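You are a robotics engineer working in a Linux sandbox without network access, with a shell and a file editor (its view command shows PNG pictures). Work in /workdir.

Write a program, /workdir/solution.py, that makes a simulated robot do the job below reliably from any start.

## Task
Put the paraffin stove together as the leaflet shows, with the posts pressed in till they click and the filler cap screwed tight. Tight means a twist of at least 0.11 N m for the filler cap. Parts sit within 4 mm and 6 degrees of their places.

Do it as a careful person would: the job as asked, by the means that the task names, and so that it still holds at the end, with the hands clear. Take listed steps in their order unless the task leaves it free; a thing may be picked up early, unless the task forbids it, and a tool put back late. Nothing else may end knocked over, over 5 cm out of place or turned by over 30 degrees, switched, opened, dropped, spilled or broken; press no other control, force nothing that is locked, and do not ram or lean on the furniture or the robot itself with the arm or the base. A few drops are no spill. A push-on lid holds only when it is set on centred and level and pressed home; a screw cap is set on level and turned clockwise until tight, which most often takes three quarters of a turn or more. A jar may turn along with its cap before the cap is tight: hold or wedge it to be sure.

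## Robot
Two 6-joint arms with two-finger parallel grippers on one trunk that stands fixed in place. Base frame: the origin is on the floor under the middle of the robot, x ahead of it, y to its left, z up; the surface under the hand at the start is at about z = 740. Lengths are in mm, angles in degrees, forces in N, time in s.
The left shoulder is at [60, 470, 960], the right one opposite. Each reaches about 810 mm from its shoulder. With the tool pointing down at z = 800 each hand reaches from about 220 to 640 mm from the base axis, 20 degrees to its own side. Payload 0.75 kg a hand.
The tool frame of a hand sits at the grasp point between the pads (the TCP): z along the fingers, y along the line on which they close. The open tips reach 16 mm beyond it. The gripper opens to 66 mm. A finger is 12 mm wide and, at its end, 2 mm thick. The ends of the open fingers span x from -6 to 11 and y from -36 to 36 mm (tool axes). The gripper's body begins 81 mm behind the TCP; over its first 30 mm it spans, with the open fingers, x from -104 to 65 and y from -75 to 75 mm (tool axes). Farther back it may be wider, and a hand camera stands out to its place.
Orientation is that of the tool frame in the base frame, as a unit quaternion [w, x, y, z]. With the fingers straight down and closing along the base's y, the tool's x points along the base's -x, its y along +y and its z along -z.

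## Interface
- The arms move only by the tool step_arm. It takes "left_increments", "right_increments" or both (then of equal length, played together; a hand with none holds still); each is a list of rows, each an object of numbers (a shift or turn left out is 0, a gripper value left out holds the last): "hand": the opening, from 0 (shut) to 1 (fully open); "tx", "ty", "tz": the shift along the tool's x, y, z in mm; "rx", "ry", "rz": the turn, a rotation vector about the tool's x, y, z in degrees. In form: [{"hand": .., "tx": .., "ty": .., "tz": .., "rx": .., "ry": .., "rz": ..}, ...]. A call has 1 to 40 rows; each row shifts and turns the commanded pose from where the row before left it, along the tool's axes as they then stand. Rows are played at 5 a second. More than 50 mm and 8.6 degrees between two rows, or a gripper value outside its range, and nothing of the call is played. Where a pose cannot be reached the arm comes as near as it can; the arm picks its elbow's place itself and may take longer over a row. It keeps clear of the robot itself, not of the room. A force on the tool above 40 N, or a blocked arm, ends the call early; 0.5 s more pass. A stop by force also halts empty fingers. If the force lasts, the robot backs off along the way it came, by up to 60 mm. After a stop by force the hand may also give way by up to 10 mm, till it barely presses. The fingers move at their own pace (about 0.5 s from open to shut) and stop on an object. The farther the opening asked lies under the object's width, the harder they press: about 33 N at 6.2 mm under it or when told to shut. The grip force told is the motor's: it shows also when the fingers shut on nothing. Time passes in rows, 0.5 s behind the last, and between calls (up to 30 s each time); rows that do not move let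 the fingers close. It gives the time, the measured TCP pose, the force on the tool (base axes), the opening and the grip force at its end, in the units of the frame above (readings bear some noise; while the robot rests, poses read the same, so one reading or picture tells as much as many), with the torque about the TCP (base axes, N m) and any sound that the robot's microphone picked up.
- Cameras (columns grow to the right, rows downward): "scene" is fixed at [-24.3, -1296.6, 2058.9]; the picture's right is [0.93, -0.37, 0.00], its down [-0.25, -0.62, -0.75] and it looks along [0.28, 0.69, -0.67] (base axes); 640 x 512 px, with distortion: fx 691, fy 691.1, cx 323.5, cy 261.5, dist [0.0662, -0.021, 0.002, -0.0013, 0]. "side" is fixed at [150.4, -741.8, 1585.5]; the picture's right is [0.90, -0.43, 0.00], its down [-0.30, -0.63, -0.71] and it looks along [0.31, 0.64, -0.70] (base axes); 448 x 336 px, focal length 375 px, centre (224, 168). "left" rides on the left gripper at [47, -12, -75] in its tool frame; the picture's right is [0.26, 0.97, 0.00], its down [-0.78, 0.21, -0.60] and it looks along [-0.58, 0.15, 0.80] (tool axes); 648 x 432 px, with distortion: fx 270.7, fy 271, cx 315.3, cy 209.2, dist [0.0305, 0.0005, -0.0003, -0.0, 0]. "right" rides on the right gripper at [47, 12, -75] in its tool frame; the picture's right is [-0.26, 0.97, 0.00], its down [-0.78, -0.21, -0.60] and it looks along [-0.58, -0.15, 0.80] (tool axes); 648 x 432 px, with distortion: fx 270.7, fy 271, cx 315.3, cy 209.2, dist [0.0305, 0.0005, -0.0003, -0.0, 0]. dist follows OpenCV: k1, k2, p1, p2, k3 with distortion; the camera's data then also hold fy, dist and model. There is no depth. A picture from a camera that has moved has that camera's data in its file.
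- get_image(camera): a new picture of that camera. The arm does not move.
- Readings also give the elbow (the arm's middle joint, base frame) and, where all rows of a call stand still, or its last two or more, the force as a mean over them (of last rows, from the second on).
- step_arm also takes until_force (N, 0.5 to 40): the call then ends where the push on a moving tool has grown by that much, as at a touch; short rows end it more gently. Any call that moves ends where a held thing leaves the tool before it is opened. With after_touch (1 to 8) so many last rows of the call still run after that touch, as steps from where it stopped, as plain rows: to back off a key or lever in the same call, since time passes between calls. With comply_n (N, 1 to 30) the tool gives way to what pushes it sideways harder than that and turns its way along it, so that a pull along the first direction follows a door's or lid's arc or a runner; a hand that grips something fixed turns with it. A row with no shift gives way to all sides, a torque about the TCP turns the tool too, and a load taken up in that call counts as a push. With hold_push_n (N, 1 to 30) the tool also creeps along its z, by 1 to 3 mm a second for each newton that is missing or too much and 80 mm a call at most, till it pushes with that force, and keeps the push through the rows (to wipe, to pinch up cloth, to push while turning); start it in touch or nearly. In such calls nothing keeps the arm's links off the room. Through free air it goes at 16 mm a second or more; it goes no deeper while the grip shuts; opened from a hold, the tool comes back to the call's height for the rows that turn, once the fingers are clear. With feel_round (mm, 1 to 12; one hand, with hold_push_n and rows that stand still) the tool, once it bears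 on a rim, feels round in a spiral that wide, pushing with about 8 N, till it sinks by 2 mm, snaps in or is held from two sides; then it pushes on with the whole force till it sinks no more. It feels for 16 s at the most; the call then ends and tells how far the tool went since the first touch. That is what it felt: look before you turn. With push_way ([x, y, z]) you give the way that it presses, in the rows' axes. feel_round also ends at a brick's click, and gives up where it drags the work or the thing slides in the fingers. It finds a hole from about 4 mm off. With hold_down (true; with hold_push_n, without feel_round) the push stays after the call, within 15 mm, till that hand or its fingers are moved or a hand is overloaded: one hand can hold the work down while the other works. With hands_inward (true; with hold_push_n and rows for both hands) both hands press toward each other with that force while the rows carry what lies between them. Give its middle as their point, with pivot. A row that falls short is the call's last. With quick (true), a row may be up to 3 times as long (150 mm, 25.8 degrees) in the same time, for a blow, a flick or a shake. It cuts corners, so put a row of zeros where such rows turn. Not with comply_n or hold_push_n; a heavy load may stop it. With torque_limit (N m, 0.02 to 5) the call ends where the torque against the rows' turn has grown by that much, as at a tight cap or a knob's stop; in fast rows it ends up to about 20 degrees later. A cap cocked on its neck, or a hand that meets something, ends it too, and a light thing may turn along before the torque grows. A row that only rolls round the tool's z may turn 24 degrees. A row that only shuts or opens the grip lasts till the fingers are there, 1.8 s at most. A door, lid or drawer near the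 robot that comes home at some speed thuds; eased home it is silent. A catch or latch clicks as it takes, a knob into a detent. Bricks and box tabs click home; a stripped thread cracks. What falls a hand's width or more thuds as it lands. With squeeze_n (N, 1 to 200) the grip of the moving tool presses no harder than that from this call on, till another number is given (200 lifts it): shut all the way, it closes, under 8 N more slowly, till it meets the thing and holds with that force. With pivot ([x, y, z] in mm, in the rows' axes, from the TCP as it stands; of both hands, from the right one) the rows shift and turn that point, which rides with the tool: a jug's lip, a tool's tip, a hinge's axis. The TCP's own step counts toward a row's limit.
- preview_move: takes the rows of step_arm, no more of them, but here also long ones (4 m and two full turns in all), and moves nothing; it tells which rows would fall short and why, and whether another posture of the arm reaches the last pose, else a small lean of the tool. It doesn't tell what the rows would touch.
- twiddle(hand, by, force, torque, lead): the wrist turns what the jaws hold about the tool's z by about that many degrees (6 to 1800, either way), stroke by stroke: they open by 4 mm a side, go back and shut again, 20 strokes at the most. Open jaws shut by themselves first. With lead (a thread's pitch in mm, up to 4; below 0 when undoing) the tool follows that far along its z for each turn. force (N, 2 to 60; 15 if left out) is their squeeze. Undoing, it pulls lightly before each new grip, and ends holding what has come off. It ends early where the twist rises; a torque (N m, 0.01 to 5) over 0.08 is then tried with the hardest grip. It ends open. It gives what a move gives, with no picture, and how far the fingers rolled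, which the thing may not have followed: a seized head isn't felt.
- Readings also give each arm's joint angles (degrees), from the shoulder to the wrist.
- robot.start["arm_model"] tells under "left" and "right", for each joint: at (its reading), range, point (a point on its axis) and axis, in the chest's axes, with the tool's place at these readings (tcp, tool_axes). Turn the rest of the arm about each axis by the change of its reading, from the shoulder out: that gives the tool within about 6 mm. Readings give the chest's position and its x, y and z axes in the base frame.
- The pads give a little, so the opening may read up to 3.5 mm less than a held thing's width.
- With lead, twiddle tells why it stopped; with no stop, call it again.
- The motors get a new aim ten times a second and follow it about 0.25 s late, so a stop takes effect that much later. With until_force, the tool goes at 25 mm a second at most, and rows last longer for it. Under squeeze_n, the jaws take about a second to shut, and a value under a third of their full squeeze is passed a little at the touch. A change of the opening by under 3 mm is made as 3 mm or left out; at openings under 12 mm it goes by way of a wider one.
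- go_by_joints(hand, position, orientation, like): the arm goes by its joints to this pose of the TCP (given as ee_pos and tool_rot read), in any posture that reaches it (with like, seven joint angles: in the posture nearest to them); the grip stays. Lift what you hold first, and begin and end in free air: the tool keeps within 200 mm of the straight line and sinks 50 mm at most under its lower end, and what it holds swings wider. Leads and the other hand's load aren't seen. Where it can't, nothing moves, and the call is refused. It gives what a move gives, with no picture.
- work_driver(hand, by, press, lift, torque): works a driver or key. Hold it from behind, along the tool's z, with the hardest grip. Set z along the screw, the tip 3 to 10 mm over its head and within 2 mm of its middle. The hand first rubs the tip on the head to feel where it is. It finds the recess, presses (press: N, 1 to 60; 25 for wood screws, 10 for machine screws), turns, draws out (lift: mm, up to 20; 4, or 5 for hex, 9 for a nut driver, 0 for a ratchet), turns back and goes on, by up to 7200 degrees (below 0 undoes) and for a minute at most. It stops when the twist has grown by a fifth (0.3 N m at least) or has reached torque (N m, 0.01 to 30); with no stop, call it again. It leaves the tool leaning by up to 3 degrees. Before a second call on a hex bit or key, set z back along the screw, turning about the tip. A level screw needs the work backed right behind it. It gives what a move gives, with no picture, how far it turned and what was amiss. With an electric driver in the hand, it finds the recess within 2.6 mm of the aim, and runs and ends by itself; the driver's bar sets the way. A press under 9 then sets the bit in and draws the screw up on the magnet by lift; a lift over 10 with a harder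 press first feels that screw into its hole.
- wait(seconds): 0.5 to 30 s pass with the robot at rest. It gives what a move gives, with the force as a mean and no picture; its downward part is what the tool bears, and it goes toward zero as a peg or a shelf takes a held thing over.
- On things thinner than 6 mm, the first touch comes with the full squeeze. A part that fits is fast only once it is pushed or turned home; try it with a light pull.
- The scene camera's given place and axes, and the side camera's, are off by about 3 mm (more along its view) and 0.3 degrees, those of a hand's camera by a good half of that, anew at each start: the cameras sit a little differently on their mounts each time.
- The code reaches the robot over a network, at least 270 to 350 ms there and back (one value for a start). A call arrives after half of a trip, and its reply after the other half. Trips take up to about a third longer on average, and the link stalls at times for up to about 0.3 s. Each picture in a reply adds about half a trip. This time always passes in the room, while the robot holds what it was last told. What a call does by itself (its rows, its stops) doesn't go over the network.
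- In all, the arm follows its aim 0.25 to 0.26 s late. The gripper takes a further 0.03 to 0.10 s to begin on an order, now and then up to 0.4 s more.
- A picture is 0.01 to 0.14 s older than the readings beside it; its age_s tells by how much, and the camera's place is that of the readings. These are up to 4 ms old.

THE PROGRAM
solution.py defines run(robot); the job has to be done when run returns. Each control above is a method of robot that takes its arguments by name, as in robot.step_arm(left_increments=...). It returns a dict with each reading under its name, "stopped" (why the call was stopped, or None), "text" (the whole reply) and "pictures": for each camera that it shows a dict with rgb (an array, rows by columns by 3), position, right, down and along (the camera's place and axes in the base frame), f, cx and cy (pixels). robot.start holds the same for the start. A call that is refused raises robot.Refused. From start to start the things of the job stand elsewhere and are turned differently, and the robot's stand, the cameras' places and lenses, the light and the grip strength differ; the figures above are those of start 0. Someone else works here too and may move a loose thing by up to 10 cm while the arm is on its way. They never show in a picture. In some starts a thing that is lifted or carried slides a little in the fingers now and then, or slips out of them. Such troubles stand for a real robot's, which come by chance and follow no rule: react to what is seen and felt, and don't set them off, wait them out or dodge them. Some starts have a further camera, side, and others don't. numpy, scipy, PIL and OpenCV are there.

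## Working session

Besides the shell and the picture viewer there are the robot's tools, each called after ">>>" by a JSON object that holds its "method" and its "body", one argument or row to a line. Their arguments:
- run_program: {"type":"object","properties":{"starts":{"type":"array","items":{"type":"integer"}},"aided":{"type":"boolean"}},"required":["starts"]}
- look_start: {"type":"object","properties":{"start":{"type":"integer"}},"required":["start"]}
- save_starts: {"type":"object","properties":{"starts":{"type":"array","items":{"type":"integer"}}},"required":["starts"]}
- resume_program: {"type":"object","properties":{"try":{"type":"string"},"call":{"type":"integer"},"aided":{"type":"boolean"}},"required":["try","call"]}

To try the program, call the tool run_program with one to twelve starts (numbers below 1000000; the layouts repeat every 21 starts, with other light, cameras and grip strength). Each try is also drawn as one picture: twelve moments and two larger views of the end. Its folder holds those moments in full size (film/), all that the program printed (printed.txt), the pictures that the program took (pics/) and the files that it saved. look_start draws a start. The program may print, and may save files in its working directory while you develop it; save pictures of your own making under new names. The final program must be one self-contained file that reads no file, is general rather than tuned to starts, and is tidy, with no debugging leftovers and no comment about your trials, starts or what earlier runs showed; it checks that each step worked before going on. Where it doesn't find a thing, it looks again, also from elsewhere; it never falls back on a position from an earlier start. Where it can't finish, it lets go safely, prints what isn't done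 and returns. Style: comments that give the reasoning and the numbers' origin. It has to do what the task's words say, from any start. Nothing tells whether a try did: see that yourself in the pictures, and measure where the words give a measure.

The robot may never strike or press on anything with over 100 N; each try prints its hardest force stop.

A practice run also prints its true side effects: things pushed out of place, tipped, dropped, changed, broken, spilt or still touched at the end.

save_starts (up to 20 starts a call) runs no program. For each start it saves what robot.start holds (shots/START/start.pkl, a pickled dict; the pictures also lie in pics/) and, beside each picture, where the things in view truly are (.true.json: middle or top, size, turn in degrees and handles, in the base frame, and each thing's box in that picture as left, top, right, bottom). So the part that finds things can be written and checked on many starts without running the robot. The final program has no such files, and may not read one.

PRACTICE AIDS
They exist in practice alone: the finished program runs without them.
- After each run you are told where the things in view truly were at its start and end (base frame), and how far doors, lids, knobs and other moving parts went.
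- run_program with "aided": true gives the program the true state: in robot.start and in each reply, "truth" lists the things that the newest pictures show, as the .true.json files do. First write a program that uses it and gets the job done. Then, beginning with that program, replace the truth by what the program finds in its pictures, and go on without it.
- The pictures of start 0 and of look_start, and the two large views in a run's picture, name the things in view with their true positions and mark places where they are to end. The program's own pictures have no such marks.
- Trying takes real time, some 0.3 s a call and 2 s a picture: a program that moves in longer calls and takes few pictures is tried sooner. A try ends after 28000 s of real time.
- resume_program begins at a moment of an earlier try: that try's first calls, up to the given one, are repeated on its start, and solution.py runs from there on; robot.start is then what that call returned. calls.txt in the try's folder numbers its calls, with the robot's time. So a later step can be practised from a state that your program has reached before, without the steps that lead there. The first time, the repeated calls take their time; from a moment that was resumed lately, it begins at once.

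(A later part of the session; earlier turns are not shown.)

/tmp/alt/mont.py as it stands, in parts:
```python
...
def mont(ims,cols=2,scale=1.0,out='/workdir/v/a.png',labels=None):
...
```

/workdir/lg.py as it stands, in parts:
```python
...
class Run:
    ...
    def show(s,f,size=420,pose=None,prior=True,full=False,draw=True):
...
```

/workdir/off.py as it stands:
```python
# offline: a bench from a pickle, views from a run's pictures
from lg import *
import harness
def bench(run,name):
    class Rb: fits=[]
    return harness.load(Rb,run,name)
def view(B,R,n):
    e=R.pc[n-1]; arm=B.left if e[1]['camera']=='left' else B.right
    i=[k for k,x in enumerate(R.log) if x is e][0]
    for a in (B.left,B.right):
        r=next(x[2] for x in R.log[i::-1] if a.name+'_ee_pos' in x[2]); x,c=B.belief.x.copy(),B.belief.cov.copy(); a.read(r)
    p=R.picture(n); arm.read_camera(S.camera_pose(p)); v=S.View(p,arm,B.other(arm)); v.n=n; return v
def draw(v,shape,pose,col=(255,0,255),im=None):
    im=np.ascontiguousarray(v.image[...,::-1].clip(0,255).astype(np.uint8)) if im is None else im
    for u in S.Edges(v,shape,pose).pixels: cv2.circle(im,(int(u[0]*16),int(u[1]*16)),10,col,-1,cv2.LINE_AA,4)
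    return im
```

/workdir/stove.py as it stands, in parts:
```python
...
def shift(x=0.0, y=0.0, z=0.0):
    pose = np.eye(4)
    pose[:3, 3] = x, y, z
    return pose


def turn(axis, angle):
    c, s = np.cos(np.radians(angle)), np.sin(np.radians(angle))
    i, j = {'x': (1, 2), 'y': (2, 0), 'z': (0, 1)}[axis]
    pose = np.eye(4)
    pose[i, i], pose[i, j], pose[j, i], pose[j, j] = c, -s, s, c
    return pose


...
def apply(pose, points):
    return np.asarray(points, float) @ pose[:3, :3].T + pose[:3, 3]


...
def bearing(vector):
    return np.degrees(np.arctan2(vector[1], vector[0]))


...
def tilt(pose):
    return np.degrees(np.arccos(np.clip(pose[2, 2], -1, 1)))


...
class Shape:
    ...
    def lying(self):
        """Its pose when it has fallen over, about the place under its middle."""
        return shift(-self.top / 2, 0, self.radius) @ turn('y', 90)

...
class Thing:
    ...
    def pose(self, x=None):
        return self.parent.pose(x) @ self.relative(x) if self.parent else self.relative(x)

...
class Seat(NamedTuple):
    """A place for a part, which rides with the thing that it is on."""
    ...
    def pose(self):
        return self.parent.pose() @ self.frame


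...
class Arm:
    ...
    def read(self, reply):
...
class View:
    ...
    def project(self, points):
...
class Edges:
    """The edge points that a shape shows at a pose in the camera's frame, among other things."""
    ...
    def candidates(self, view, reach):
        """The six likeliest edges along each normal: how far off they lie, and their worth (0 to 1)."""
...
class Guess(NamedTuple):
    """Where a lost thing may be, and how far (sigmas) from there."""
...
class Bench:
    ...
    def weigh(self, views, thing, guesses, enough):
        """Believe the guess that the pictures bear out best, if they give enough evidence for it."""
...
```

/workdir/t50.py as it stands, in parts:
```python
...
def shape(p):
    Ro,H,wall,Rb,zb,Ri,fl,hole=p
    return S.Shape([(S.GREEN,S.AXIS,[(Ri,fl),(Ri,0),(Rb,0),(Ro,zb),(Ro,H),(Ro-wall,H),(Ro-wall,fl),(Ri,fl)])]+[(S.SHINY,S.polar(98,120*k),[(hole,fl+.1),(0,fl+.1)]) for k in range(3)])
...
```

```bash
cd /workdir; cat > drop.sh <<'EOF'
#!/bin/bash
for d in runs/$1*; do echo "### $d"; sed -n '/DROP/,$p' $d/dev.txt | grep -v '   evidence\|^miss\|   press\|making room\|pictures from\|^held\|^pressed\|snap\|click\|-inf\|== saved\|^check\|^hangs\|highest' | sed 's/  lower .* z /  lower z /' | cut -c1-170 | head -${2:-30}; done
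EOF
chmod +x drop.sh; ./drop.sh 059 34
```

```text
### runs/059_start10
>> DROP post row 5 at [647.07 412.23 877.17]
Trying again, as the post slipped out.
  rod [709.67 398.9   38.22] [-0.88  0.19  0.42] 48.59
  guess post [709.69 398.86 778.76] 115.0 10.6 [651.66 412.13 807.88] 116.0
   found post mid [709.69 398.86 778.78] axis [ 0.88 -0.19 -0.43] | truth [[687.0, 441.0, 814.0]]
plan post left 15.3 38.0 [-3. 49. 69.  1. 23.  1.] [-54.  49.  58.   2.  33.  -1.]
grasp [-1.04  1.12 -0.89] opening 8.5 [0.57, 0.57]
  lower z 2.3 tilt 0.6 [ 0.5 -0.1  6.6]
lay out 1.7 480 [-10.91   0.    24.58   0.    45.     0.  ] [-5. 63. 48. -4. 48. 11.] [347.43 626.44 745.96] [ 0.04 -1.   -0.  ] [ 44.  51.  98. -35.  67. 158.]
Trying again, as the post is not where it should be.
  rod [714.21 399.42  35.96] [-0.9   0.22  0.38] 55.37
  guess post [714.2  399.37 776.78] 113.0 20.8 [656.94 416.91 800.38] 110.0
   found post mid [716.63 398.96 777.19] axis [ 0.9  -0.27 -0.35] | truth [[450.0, -41.0, 864.0]]
lay out 3.3 480 [-12.29   0.    10.95   0.    60.     0.  ] [-4. 70. 31. -5. 68. 16.] [293.55 443.81 745.79] [0.1 1.  0. ] [ -27.   32.  131.   47.   38. -152.]
grasp [ 1.36 -0.36  7.72] opening 0.0 [0.24, 0.24]
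Trying again, as the fingers missed the post.
  rod [717.56 398.51  34.1 ] [-0.91  0.22  0.36] 59.06
  guess post [717.55 398.47 774.94] 111.0 22.4 [663.21 414.52 798.77] 110.0
   found post mid [723.14 397.04 775.85] axis [ 0.9  -0.26 -0.34] | truth [[450.0, -41.0, 864.0]]
lay out 2.1 480 [-10.91   0.    60.58   0.    45.     0.  ] [-4. 74. 31. -8. 49. 17.] [518.68 523.81 745.96] [-0.28 -0.96 -0.  ] [ 16.  63.  68. -38.  77. 142.]
grasp [ 3.19 -0.42  5.89] opening 8.5 [0.26, 0.3]
  guess post [518.68 523.81 745.95] 0.0 31.2 [514.69 524.7  755.81] 89.0
  guess post [518.68 523.81 745.91] 180.0 32.6 [477.08 397.26 760.54] 92.0
  laid [495.83 461.03 758.38] [ 0.28  0.96 -0.03]
plan post left 11.6 48.0 [ 21.  66.  63. -39.  83. -33.] [-52.  30.  95.  57.  31. -82.]
grasp [-4.8   1.09  4.44] opening 0.0 [0.26, 0.47]
Trying again, as the fingers missed the post.
lay out 11.5 480 [-11.5   0.   68.    0.   90.    0. ] [  1.  44.  90.  -7.  41. -66.] [375.8  448.7  745.87] [-0.39  0.92  0.  ] [   8.   30.  122.   -0.   26. -102.]
grasp [-0.14 -0.2   7.1 ] opening 0.0 [0.35, 0.35]
Trying again, as the fingers missed the post.
  guess post [518.68 523.81 746.01] 0.0 16.5 [518.74 523.85 746.02] 90.0
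   found post mid [500.45 459.92 746.11] axis [-0.28 -0.96  0.  ] | truth [[450.0, -41.0, 864.0]]
lay out 11.5 480 [-11.5    0.    68.   127.28   0.   127.28] [ -1.  47.  87.  -0.  44. -73.] [324.2  571.28 746.01] [ 0.39 -0.92 -0.  ] [   8.   30.  122.   -0.   26. -10
grasp [-0.66  0.11 -0.84] opening 8.5 [0.31, 0.33]
### runs/059_start13
>> DROP post row 5 at [632.63 396.3  876.97]
Trying again, as the post slipped out.
  guess post [634.38 397.06 744.44] 0.0 32.1 [633.88 398.49 743.03] 3.0
   found post mid [630.63 400.46 809.43] axis [-0.05  0.03  1.  ] | truth [[609.0, 43.0, 864.0]]
plan post left 12.4 41.0 [-6. 40. 87. -0. 12. -1.] [-51.  55.  48.  -4.  40.   6.]
grasp [ 1.2   0.56 -0.73] opening 8.6 [0.62, 0.62]
  lower z 1.5 tilt 0.7 [-0.4  0.8 11.8]
real 358s cpu 48s calls 152
### runs/059_start16
>> DROP post row 3 at [578.28 438.65 832.31]
Trying again, as the post slipped out.
  rod [651.41 424.04  26.24] [-0.93  0.13  0.34] 79.19
  guess post [651.47 424.03 762.95] 110.0 43.4 [590.72 433.74 786.2 ] 110.0
   found post mid [652.38 423.91 763.29] axis [ 0.93 -0.15 -0.34] | truth [[581.0, 486.0, 814.0]]
plan post left 12.1 38.0 [ -6.  36.  93.  48.  28. -75.] [-52.  57.  44.   4.  42.  -9.]
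grasp [-1.23  0.15 -1.51] opening 8.5 [0.58, 0.58]
  lower z 3.2 tilt 0.2 [1.4 0.9 6.1]
lay out 9.2 384 [-12.29   0.    64.95   0.    60.     0.  ] [-3. 67. 43. -3. 61.  5.] [344.01 124.14 742.31] [ 0.84  0.54 -0.  ] [ -54.   52.   85.   39.   50. -117.]
grasp [0.93 0.43 4.94] opening 8.5 [0.28, 0.28]
  guess post [344.01 124.14 742.14] 0.0 37.9 [345.74 124.01 743.16] 90.0
  guess post [344.01 124.14 742.15] 180.0 30.5 [457.89 194.93 744.14] 90.0
  laid [401.94 159.57 743.37] [0.85 0.53 0.  ]
plan post left 11.0 30.0 [-26.  63.  61. -28.  75. 132.] [-60.  50.  71.  64.  71.  65.]
Trying again, as the post is not where it should be.
  guess post [344.01 124.14 742.12] 0.0 25.0 [342.87 125.48 741.47] 90.0
   found post mid [399.01 161.12 741.62] axis [0.84 0.54 0.  ] | truth [[481.0, -55.0, 864.0]]
lay out 11.6 384 [-11.5   0.   68.    0.   90.    0. ] [-41.  50.  81.  -1.  49. -75.] [306.46 493.81 742.34] [-0.1  1.   0. ] [ 22.  27. 130.  -1.  23. -75.]
Trying again, as the post is not where it should be.
  guess post [344.01 124.14 741.98] 0.0 27.7 [343.87 124.35 741.86] 90.0
   found post mid [399.95 160.08 741.78] axis [ 0.84  0.54 -0.  ] | truth [[481.0, -55.0, 864.0]]
lay out 11.6 384 [-11.5   0.   68.    0.   90.    0. ] [-41.  50.  81.  -1.  49. -75.] [306.46 493.81 742.14] [-0.1  1.   0. ] [ 22.  27. 130.  -1.  24. -75.]
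Trying again, as the post is not where it should be.
  guess post [344.01 124.14 741.97] 0.0 25.6 [346.88 126.51 742.45] 90.0
   found post mid [403.18 161.92 741.95] axis [ 0.85  0.53 -0.01] | truth [[481.0, -55.0, 864.0]]
lay out 11.6 384 [-11.5   0.   68.    0.   90.    0. ] [-41.  51.  81.  -2.  49. -74.] [306.46 493.81 742.13] [-0.1  1.   0. ] [ 22.  27. 130.  -1.  23. -75.]
grasp [ 0.07 -0.43 -2.43] opening 8.5 [0.18, 0.18]
  guess post [306.46 493.81 741.86] 0.0 77.3 [306.66 494.41 741.85] 91.0
  guess post [306.46 493.81 741.98] 180.0 46.7 [294.62 626.18 742.17] 90.0
  laid [300.89 560.65 740.71] [-0.09  1.   -0.02]
plan post left 11.2 39.0 [ 50.  45. 109. -33.  61. -22.] [ -58.   48.   69.   56.   69. -108.]
grasp [ 1.72 -0.19 -1.58] opening 8.8 [0.3, 0.3]
  lower z 2.4 tilt 0.2 [-2.1  3.6  4.6]
Trying again, as the post needs a better hold to be pressed home.
### runs/059_start17
>> DROP post row 3 at [661.42 390.26 832.41]
Trying again, as the post slipped out.
  guess post [668.82 388.32 745.98] 0.0 4.8 [669.76 386.81 746.88] 2.0
  rod [702.58 398.55  45.33] [ 0.86  0.26 -0.43] 42.67
  guess post [702.57 398.48 785.46] 115.0 18.2 [646.6  382.36 814.59] 116.0
   found post mid [703.9  399.28 785.39] axis [ 0.86  0.25 -0.44] | truth [[557.0, 45.0, 864.0]]
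plan post left 15.9 38.0 [-9. 50. 67. -6. 27.  7.] [-54.  45.  66.  -7.  33.   9.]
grasp [ 0.29 -1.38 -0.31] opening 8.4 [0.63, 0.63]
  lower z 2.3 tilt 0.6 [1.1 0.8 6. ]
lay out 1.2 480 [-10.91   0.    60.58   0.    45.     0.  ] [ -8.  74.  27.   9.  63. -29.] [293.53 626.17 745.37] [ 0.1 -1.  -0. ] [ 47.  45. 113. -38.  62. 160.]
grasp [ 1.49 -0.54  4.36] opening 9.0 [0.18, 0.29]
  guess post [293.53 626.17 745.33] 0.0 6.4 [296.45 623.47 741.73] 99.0
  guess post [293.53 626.17 745.39] 180.0 15.9 [318.6  495.67 723.06] 81.0
  laid [307.97 560.55 733.08] [-0.16  0.98  0.15]
plan post left 5.2 23.0 [ 46.  34. 124. -42.  36. -14.] [ -65.   52.   66.   57.   89. -123.]
grasp [-3.25  0.45  5.24] opening 0.0 [0.14, 0.24]
Trying again, as the fingers missed the post.
lay out 10.6 480 [-12.29   0.    64.95  90.     0.   155.88] [ -4.  31. 136.  74.  36.   5.] [293.53 626.17 745.41] [ 0.1 -1.  -0. ] [ 41.  36. 120. -35.  48. -28.]
grasp [-1.65  0.68  1.58] opening 8.4 [0.26, 0.27]
  guess post [293.53 626.17 745.58] 0.0 45.7 [293.73 626.2  745.78] 90.0
  guess post [293.53 626.17 745.59] 180.0 31.3 [307.37 493.96 745.19] 90.0
  laid [300.59 560.06 745.49] [ 0.1  -0.99 -0.  ]
plan post left 10.6 30.0 [-11.  33. 128.  49.  40.  27.] [ -65.   52.   66.   57.   89. -123.]
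grasp [ 0.   -0.79  2.49] opening 0.0 [0.19, 0.19]
Trying again, as the fingers missed the post.
  guess post [293.53 626.17 745.56] 0.0 8.5 [293.55 626.18 745.56] 90.0
  rod [279.39 566.23 101.65] [-0.23  0.49  0.84] 35.68
  guess post [279.34 566.05 841.97] 147.0 16.8 [263.24 598.64 897.58] 147.0
   found post mid [279.35 566.05 842.06] axis [ 0.23 -0.49 -0.84] | truth [[557.0, 45.0, 864.0]]
lay out 11.2 480 [-12.49   0.    66.47   0.   105.     0.  ] [-15.  42. 116.  46.  88.  15.] [452.3  626.45 745.6 ] [-0.03 -1.   -0.  ] [ 7. 42. 99. 24. 40. 77.]
Trying again, as the post is not where it should be.
  rod [283.48 568.44  62.17] [ 0.33 -0.32 -0.89] 95.68
  guess post [283.45 568.33 802.37] 153.0 19.1 [259.57 588.52 861.62] 154.0
   found post mid [279.77 568.04 801.67] axis [ 0.3  -0.31 -0.9 ] | truth [[557.0, 45.0, 864.0]]
### runs/059_start18
>> DROP post row 8 at [556.83 384.62 924.79]
  [83] !! step_arm None ['heard: thud']
Trying again, as the post slipped out.
  rod [460.05 354.88  17.65] [0.85 0.49 0.21] 187.68
  guess post [460.02 354.91 757.05] 102.0 19.7 [517.56 390.77 772.33] 105.0
   found post mid [460.02 354.91 757.06] axis [-0.85 -0.49 -0.21] | truth [[587.0, 35.0, 864.0]]
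plan post left 13.0 32.0 [-9. 32. 96. -3. 20.  3.] [-54.  57.  42.   0.  49.  -2.]
grasp [ 0.9  -0.04 -1.13] opening 8.8 [0.61, 0.6]
  lower z 2.2 tilt 0.6 [ 1.5 -1.9  5.4]
lay out 6.0 480 [-12.49   0.    15.53 109.58   0.   142.8 ] [-11.  47.  82.  -3.  53. -41.] [306.43 576.19 743.79] [-0.1 -1.   0. ] [ 30.  31. 124. -22.  36. -37.]
grasp [0.2  1.04 7.61] opening 8.4 [0.42, 0.41]
  guess post [306.43 576.19 743.8 ] 0.0 20.2 [298.16 570.43 766.52] 87.0
  guess post [306.43 576.19 743.76] 180.0 17.2 [281.68 442.24 779.23] 96.0
  laid [291.27 504.36 769.62] [-0.1  -0.99  0.05]
plan post left 2.8 28.0 [-27.  22. 138.  50.  37.  21.] [ -65.   50.   70.   63.   76. -119.]
grasp [-0.91 -1.96  5.84] opening 0.0 [0.07, 0.26]
Trying again, as the fingers missed the post.
lay out 11.5 480 [-12.29   0.    64.95  90.     0.   155.88] [ 35.  30. 125. -39.  54. -17.] [306.43 576.19 743.9 ] [-0.1 -1.   0. ] [ 30.  35. 123. -35.  45. -26.]
grasp [-4.71  0.39  4.49] opening 0.0 [0.27, 0.26]
Trying again, as the fingers missed the post.
  rod [307.67 513.48   5.65] [0.08 1.   0.04] 94.61
  guess post [307.66 513.48 744.74] 92.0 51.1 [313.6  579.58 747.23] 92.0
   found post mid [308.64 513.31 744.87] axis [-0.07 -1.   -0.04] | truth [[587.0, 35.0, 864.0]]
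lay out 11.5 480 [-12.49   0.    69.53 109.58   0.   142.8 ] [ 19.  29. 128. -25.  30. -46.] [306.43 576.19 744.01] [-0.1 -1.   0. ] [ 21.  29. 129. -28.  31. -41.]
grasp [-0.89 -0.    1.18] opening 8.8 [0.4, 0.39]
  guess post [306.43 576.19 744.21] 0.0 26.9 [315.79 582.5  727.45] 97.0
  guess post [306.43 576.19 744.19] 180.0 17.6 [311.9  450.54 702.14] 77.0
  laid [313.29 516.49 719.76] [-0.04 -0.99 -0.12]
plan post left -29.3 39.0 [-22.  47. 116.  38.  51.  38.] [ -65.   50.   70.   63.   76. -119.]
Trying again, as there is no way to handle the post.
  guess post [306.43 576.19 744.42] 0.0 22.1 [306.59 576.34 744.45] 90.0
   found post mid [300.13 510.15 744.51] axis [-0.1 -1.   0. ] | truth [[587.0, 35.0, 864.0]]
lay out 11.5 480 [-12.49   0.    69.53 109.58   0.   142.8 ] [ 20.  29. 129. -27.  31. -42.] [306.43 576.19 744.42] [-0.1 -1.   0. ] [ 20.  29. 129. -27.  31. -42.]
grasp [-0.64 -1.02  0.87] opening 8.8 [0.4, 0.43]
### runs/059_start19
>> DROP post row 4 at [722.86 418.22 856.73]
Trying again, as the post slipped out.
  guess post [724.42 418.93 746.83] 0.0 6.8 [724.82 420.36 746.98] 2.0
  rod [738.68 409.09  93.33] [-0.23  0.2  -0.95] 33.66
  guess post [738.46 408.94 834.21] 0.0 12.1 [737.96 417.86 767.53] 5.0
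   found post mid [738.46 408.94 834.19] axis [-0. -0.  1.] | truth [[753.0, 418.0, 830.0]]
plan post left 14.2 44.0 [ -5.  56.  54.   8.  28. -14.] [-53.  46.  66.  -1.  25.  -1.]
grasp [-0.85 -0.3  -0.13] opening 0.0 [0.24, 0.33]
Trying again, as the fingers missed the post.
  guess post [724.19 418.68 746.9 ] 0.0 13.5 [724.98 418.02 747.72] 2.0
   found post mid [726.55 419.06 814.2 ] axis [0.02 0.02 1.  ] | truth [[753.0, 418.0, 830.0]]
plan post left 14.4 43.0 [-2. 56. 57. -8. 25.  7.] [-53.  46.  66.   0.  25.  -2.]
Trying again, as the post is not where it should be.
  guess post [724.97 418.96 746.81] 0.0 11.5 [725.02 419.   746.85] 0.0
  rod [583.77 333.47   8.5 ] [ 1.   -0.04 -0.08] 39.14
  guess post [583.75 333.45 748.71] 85.0 26.1 [650.77 331.37 742.94] 85.0
   found post mid [584.51 332.99 748.38] axis [-1.    0.02  0.08] | truth [[753.0, 418.0, 830.0]]
lay out 3.8 480 [-12.29   0.   107.05 155.88   0.    90.  ] [-17.  47.  92.  23.  20. -39.] [293.52 626.17 745.03] [ 0.1 -1.  -0. ] [ -10.   33.  130.   50.   39. -154.]
Trying again, as the post is not where it should be.
  rod [728.53 403.44  96.69] [-0.12  0.26 -0.96] 30.19
  guess post [728.3  403.28 837.47] 0.0 6.7 [731.12 419.95 772.36] 8.0
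   found post mid [728.3  403.28 837.43] axis [-0. -0.  1.] | truth [[753.0, 418.0, 830.0]]
plan post left 13.9 38.0 [-3. 57. 49. -7. 37.  8.] [-53.  47.  62.  -7.  34.   9.]
grasp [-1.62 -1.62 -1.18] opening 0.0 [0.32, 0.37]
Trying again, as the fingers missed the post.
  guess post [724.06 418.65 746.79] 0.0 13.8 [725.29 417.34 743.28] 2.0
   found post mid [727.2  418.08 809.75] axis [0.03 0.01 1.  ] | truth [[753.0, 418.0, 830.0]]
plan post left 14.2 42.0 [-2. 57. 57. -8. 26.  7.] [-52.  45.  68. -11.  24.  13.]
Trying again, as the post is not where it should be.
  guess post [724.59 418.98 746.72] 0.0 17.2 [724.62 419.01 746.74] 0.0
   found post mid [724.54 418.99 813.24] axis [-0. -0.  1.] | truth [[753.0, 418.0, 830.0]]
plan post left 13.9 44.0 [-2. 55. 60. -7. 22.  7.] [-52.  45.  68. -11.  24.  13.]
Trying again, as the post is not where it should be.
  guess post [725.14 418.88 746.63] 0.0 15.3 [725.2  418.88 746.72] 0.0
```

```bash
cd /workdir && for s in 10 18; do ./drop.sh 059_start$s 100 | tail -n +35 | head -32; echo; done; ./drop.sh 059_start16 100 | tail -n 8
```

```text
grasp [-0.66  0.11 -0.84] opening 8.5 [0.31, 0.33]
  guess post [324.2  571.28 745.55] 0.0 49.4 [326.53 571.43 744.42] 91.0
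  guess post [324.2  571.28 745.55] 180.0 57.4 [380.14 448.84 743.02] 89.0
  laid [353.49 509.76 743.78] [-0.4   0.92  0.01]
plan post left 11.0 37.0 [ 41.  40. 120. -53.  45. -25.] [ -60.   47.   71.   55.   71. -109.]
grasp [-0.39 -0.15 -0.23] opening 8.5 [0.39, 0.39]
  lower z 26.6 tilt 1.0 [-1.  -0.4  7.2]
Trying again, as the post did not go in.
  lower z 27.7 tilt 1.1 [-1.9  2.5  7.3]
Trying again, as the post did not go in.
  lower z 31.6 tilt 0.8 [ 0.1 -0.5 13.5]
Trying again, as the post did not go in.
  lower z 33.1 tilt 0.8 [ 0.7 -0.4 13.7]
TROUBLE the post did not go in
real 683s cpu 99s calls 332

grasp [-0.64 -1.02  0.87] opening 8.8 [0.4, 0.43]
  guess post [306.43 576.19 744.38] 0.0 14.0 [310.53 572.46 732.75] 105.0
  guess post [306.43 576.19 744.39] 180.0 17.2 [309.19 452.76 703.38] 76.0
  laid [309.81 517.26 719.55] [0.01 0.97 0.24]
plan post left 11.3 16.0 [ 30.  34. 123. -27.  33. 143.] [-65.  50.  70.  63.  76.  61.]
  [276] !! step_arm stopped in row 3 (left hand): the force on the tool passed its limit at 47 N (the readings are from after the stop); the commanded pose is now the mea
Trying again, as stopped in row 3 (left hand): the force on the tool passed its limit at 47 N (the readings are from after the stop); the commanded pose is now the measur
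  [277] !! wait None ['stops so far: 1, the hardest at 47 N']
  [278] !! go_by_joints None ['stops so far: 1, the hardest at 47 N']
  [279] !! step_arm None ['stops so far: 1, the hardest at 47 N']
  [280] !! step_arm None ['stops so far: 1, the hardest at 47 N']
  [281] !! wait None ['stops so far: 1, the hardest at 47 N']
  [282] !! go_by_joints None ['stops so far: 1, the hardest at 47 N']
  [283] !! step_arm None ['stops so far: 1, the hardest at 47 N']
  [284] !! step_arm None ['stops so far: 1, the hardest at 47 N']
lay out 11.5 480 [-12.29   0.    71.05   0.   120.     0.  ] [ 25.  37. 125. -34.  32. -33.] [293.55 443.82 744.54] [ 0.1  1.  -0. ] [ 30.  36. 123. -35.  45. -26.]
  [285] !! step_arm None ['stops so far: 1, the hardest at 47 N']
  [286] !! step_arm None ['stops so far: 1, the hardest at 47 N']
  [288] !! step_arm stopped in row 6 (left hand): the force on the tool passed its limit at 42 N (the readings are from after the stop); the commanded pose is now the mea
Trying again, as stopped in row 6 (left hand): the force on the tool passed its limit at 42 N (the readings are from after the stop); the commanded pose is now the measur
  [289] !! wait None ['stops so far: 2, the hardest at 47 N']
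  [290] !! go_by_joints None ['stops so far: 2, the hardest at 47 N']
  [291] !! step_arm None ['stops so far: 2, the hardest at 47 N']
  [292] !! step_arm None ['stops so far: 2, the hardest at 47 N']
  [293] !! wait None ['stops so far: 2, the hardest at 47 N']
  [294] !! go_by_joints None ['stops so far: 2, the hardest at 47 N']
  [295] !! step_arm None ['stops so far: 2, the hardest at 47 N']
  [296] !! step_arm None ['stops so far: 2, the hardest at 47 N']
lay out 11.5 480 [-12.29   0.    71.05   0.   120.     0.  ] [ 26.  36. 125. -32.  35. -31.] [293.55 443.82 744.55] [ 0.1  1.  -0. ] [ 30.  36. 123. -35.  46. -26.]
  [297] !! step_arm None ['stops so far: 2, the hardest at 47 N']
  [299] !! step_arm None ['stops so far: 2, the hardest at 47 N']
  [300] !! step_arm None ['stops so far: 2, the hardest at 47 N']

plan post left 11.2 39.0 [ 50.  45. 109. -33.  61. -22.] [ -58.   48.   69.   56.   69. -108.]
grasp [ 1.72 -0.19 -1.58] opening 8.8 [0.3, 0.3]
  lower z 2.4 tilt 0.2 [-2.1  3.6  4.6]
Trying again, as the post needs a better hold to be pressed home.
plan post left 16.5 26.0 [-41.  35.  77.   2.  42.  -7.] [-41.  35.  77.   2.  42.  -8.]
grasp [ 0.43  0.92 -1.04] opening 8.5 [0.52, 0.53]
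  lower z 3.4 tilt 0.3 [ 0.8 -0.6  7.1]
real 609s cpu 86s calls 286
```

```bash
cd /workdir && grep '^held\|lower' runs/059_start10/dev.txt | tail -9 | cut -c1-260; cat > t88.py <<'EOF'
from off import *
R=Run('059_start10')
F=[f for f in R.fits if f['name']=='post']
ns=sorted({f['n'] for f in F})
ims=[]
for n in ns[-12:-4]:
    f=max([f for f in F if f['n']==n],key=lambda f:f['score']); ims.append(R.show(f,330,prior=False))
mont(ims,4)
EOF
python3 t88.py
```

```text
  lower 0.6,0.0,12.1 0.9,0.6,8.9 0.5,0.7,5.4 -0.8,0.8,3.1 -1.0,0.6,2.8 -1.6,-2.2,3.3 0.8,0.6,0.9 -0.6,0.6,-0.7 -0.2,-0.0,-1.5 -0.1,-0.4,-3.0 0.2,-1.1,-5.1 0.2,-1.0,-15.1 0.9,-2.1,-15.7/6 z 2.3 tilt 0.6 [ 0.5 -0.1  6.6]
held post [ 0.19  0.5  -0.27 -0.59 -2.77  0.08] [0.0, 0.65, 0.65, 0.0] [496.18  41.73  -1.52]
  lower 3.0,-3.0,13.9 1.1,0.1,9.2 0.9,0.4,8.8/3 1.2,-0.5,8.7/4 1.6,-1.7,8.6/6 z 26.6 tilt 1.0 [-1.  -0.4  7.2]
held post [ 0.74  0.41 -0.91 -0.54 -7.94  0.16] [0.31, 0.62, 0.62, 0.31] [495.9   41.92  -1.56]
  lower 2.6,-1.3,13.2 1.3,0.2,9.9 1.5,-0.5,9.4/4 1.9,-0.9,9.7/6 z 27.7 tilt 1.1 [-1.9  2.5  7.3]
held post [ -0.5    0.28  -2.89  -0.66 -14.82   1.19] [0.37, 0.6, 0.6, 0.37] [495.9   41.92  -1.51]
  lower -0.0,-1.6,13.7 1.1,-1.9,13.8/3 3.8,-1.9,13.6/3 3.5,-2.0,13.6/9 z 31.6 tilt 0.8 [ 0.1 -0.5 13.5]
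held post [  1.89   0.52  -4.92   0.05 -22.22   1.11] [0.19, 0.62, 0.63, 0.21] [496.04  41.96  -1.47]
  lower 0.8,-1.1,15.2 2.5,-2.3,15.2/3 3.3,-2.9,15.1/7 z 33.1 tilt 0.8 [ 0.7 -0.4 13.7]
```

View /workdir/v/a.png

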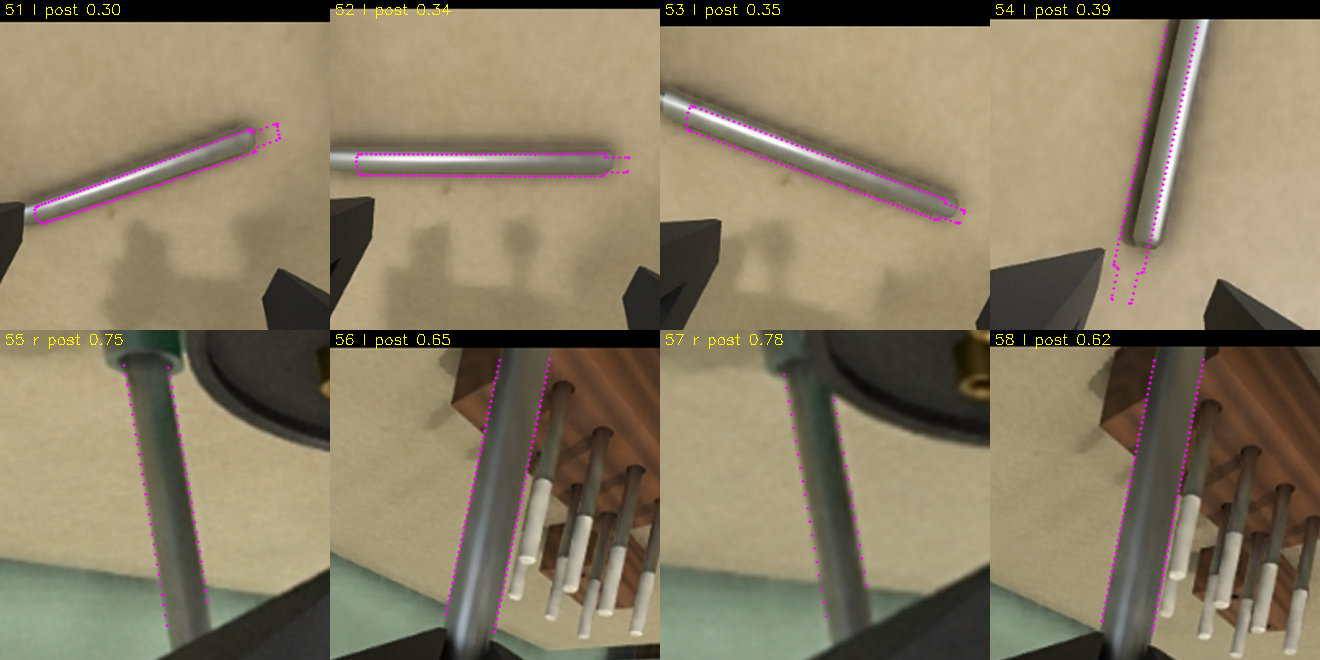

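```bash
cd /workdir && cat > t89.py <<'EOF'
from off import *
import re
S.log=lambda *a:None
def meet(view,shape,pose,step=3.):
    e=S.Edges(view,shape,pose,step=step)
    if not len(e.points): return 0
    o,w=e.candidates(view,3)
    return ((w/(1+(o/1.5)**2)).max(1)-0.2).sum()
ims=[];lab=[]
for r in (10,16,17,18):
    run=f'059_start{r}'; R=Run(run); t=open(R.d+'/dev.txt').read()
    beds=re.findall(r'lay out .*\] \[([^\]]*)\] \[([^\]]*)\] \[[^\]]*\]\n(?:(?!lay out).*\n)*?  laid',t)
    # triples of close views
    F=[f for f in R.fits if f['name']=='post' and f['arm']=='left']
    ns=sorted({f['n'] for f in F}); cam={f['n']:f for f in F}
    tr=[n for n in ns if all(k in cam and 880<cam[k]['cam'][2,3]<950 and abs(S.norm(S.apply(cam[k]['pose'],(0,0,68)))-190)<35 and S.tilt(cam[k]['cam']@cam[k]['pose'])>60 for k in (n,n+1,n+2))]
    tr=[n for n in tr if n-1 not in tr]
    for n,(pos,ax) in zip(tr,beds):
        B=bench(run,'end' if r!=16 else 's4'); pos=np.array(pos.split(),float); ax=np.array(ax.split(),float)
        th=[x for x in B.things if x.name=='post']; th=next((x for x in th if x.parent is not B.tank),th[-1])
        for a in (B.left,B.right): a.held=None
        V=[view(B,R,k) for k in (n,n+1,n+2)]
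        mid=pos+68*ax; lev=S.Seat(B.table,S.shift(mid[0],mid[1])@S.turn('z',S.bearing(ax)))
        flip=S.shift(z=136)@S.turn('x',180)
        ok=B.weigh(V,th,[S.Guess(lev,S.STANDING,th.shape.lying())],S.PROOF)
        if not ok: print('no'); continue
        C=[(e,s) for e in (0,1) for s in np.arange(-24,24.1,1.5)]
        M=np.array([sum(meet(v,th.shape,S.inv(v.pose())@th.pose()@S.shift(z=s)@(flip if e else np.eye(4)),1.5) for v in V) for e,s in C]).reshape(2,-1)
        e,s=C[M.argmax()]; print(r,n,e,s,M.max(1),M.argmax(1)*1.5-24,np.median(M))
        v=V[1]; P=S.inv(v.pose())@th.pose()@S.shift(z=s)@(flip if e else np.eye(4))
        c=v.project(S.apply(P,(0,0,68))); raw=v.image[...,::-1].astype(np.uint8).copy(); im=draw(v,th.shape,P)
        f=lambda im:cv2.resize(cv2.getRectSubPix(im,(280,70),tuple(map(float,c))),None,fx=1.6,fy=1.6,interpolation=cv2.INTER_CUBIC)
        ims.append(np.vstack([f(raw),f(im)])); lab.append(f'{r}:{n}')
mont(ims,3,labels=lab)
EOF
python3 t89.py
```

```text
10 42 0 15.0 [178.12 154.51] [15.  10.5] 121.84644902892376
10 51 0 19.5 [136.49 133.87] [19.5 15. ] 97.66902951643762
16 34 0 0.0 [242.92 217.17] [  0.  -13.5] 185.86205242580132
16 50 0 0.0 [298.83 269.38] [  0.  -13.5] 231.07226447295966
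17 34 1 22.5 [85.66 98.74] [24.  22.5] 54.64094741937187
17 39 0 -24.0 [245.19 220.69] [-24. -24.] 149.5122654275741
18 34 0 0.0 [112.87  92.02] [  0.  -13.5] 76.05628228925346
18 43 0 0.0 [143.85 128.57] [ 0. -3.] 98.33478206653997
18 48 0 0.0 [118.25 102.8 ] [ 0.  -4.5] 79.18111314654661
18 54 1 -13.5 [120.03 137.32] [ -6.  -13.5] 85.51750585981225
```

View /workdir/v/a.png

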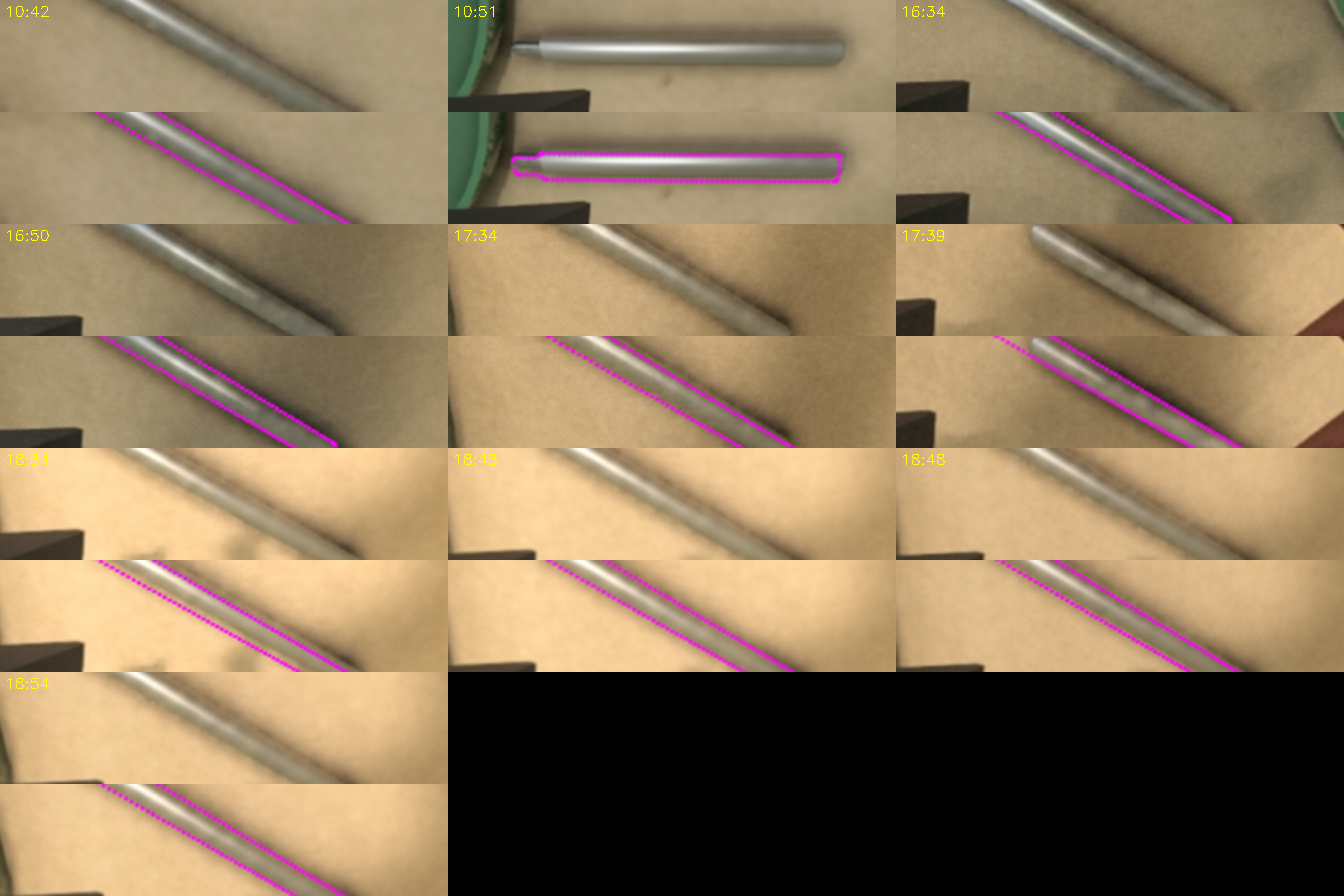

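```bash
cd /workdir && python3 - <<'EOF'
s=open('t89.py').read()
s=s.replace("np.arange(-24,24.1,1.5)","np.arange(-42,42.1,1.5)").replace("*1.5-24","*1.5-42")
s=s.replace("f=lambda im:cv2.resize(cv2.getRectSubPix(im,(280,70),tuple(map(float,c))),None,fx=1.6,fy=1.6,interpolation=cv2.INTER_CUBIC)",
"d=v.project(S.apply(P,(0,0,136)))-c; A=cv2.getRotationMatrix2D(tuple(map(float,c)),S.bearing(d),1.6); A[:,2]+=(224,40)-c; f=lambda im:cv2.warpAffine(im,A,(448,80),flags=cv2.INTER_CUBIC)")
open('t89.py','w').write(s)
EOF
python3 t89.py
```

```text
10 42 0 15.0 [178.12 154.51] [15.  10.5] 108.4359469124477
10 51 0 19.5 [136.49 133.87] [19.5 15. ] 85.769501442667
16 34 0 0.0 [242.92 217.17] [  0.  -13.5] 160.9301480578078
16 50 0 0.0 [298.83 269.38] [  0.  -13.5] 197.49203466068656
17 34 0 40.5 [122.24 110.55] [40.5 36. ] 54.64094741937187
17 39 0 -39.0 [286.66 277.68] [-39. -42.] 149.5122654275741
18 34 0 0.0 [112.87  92.02] [  0.  -13.5] 58.225505875889596
18 43 0 0.0 [143.85 128.57] [ 0. -3.] 74.76990545524401
18 48 0 0.0 [118.25 102.8 ] [ 0.  -4.5] 66.26306215238141
18 54 1 -13.5 [120.03 137.32] [ -6.  -13.5] 70.81976250362015
```

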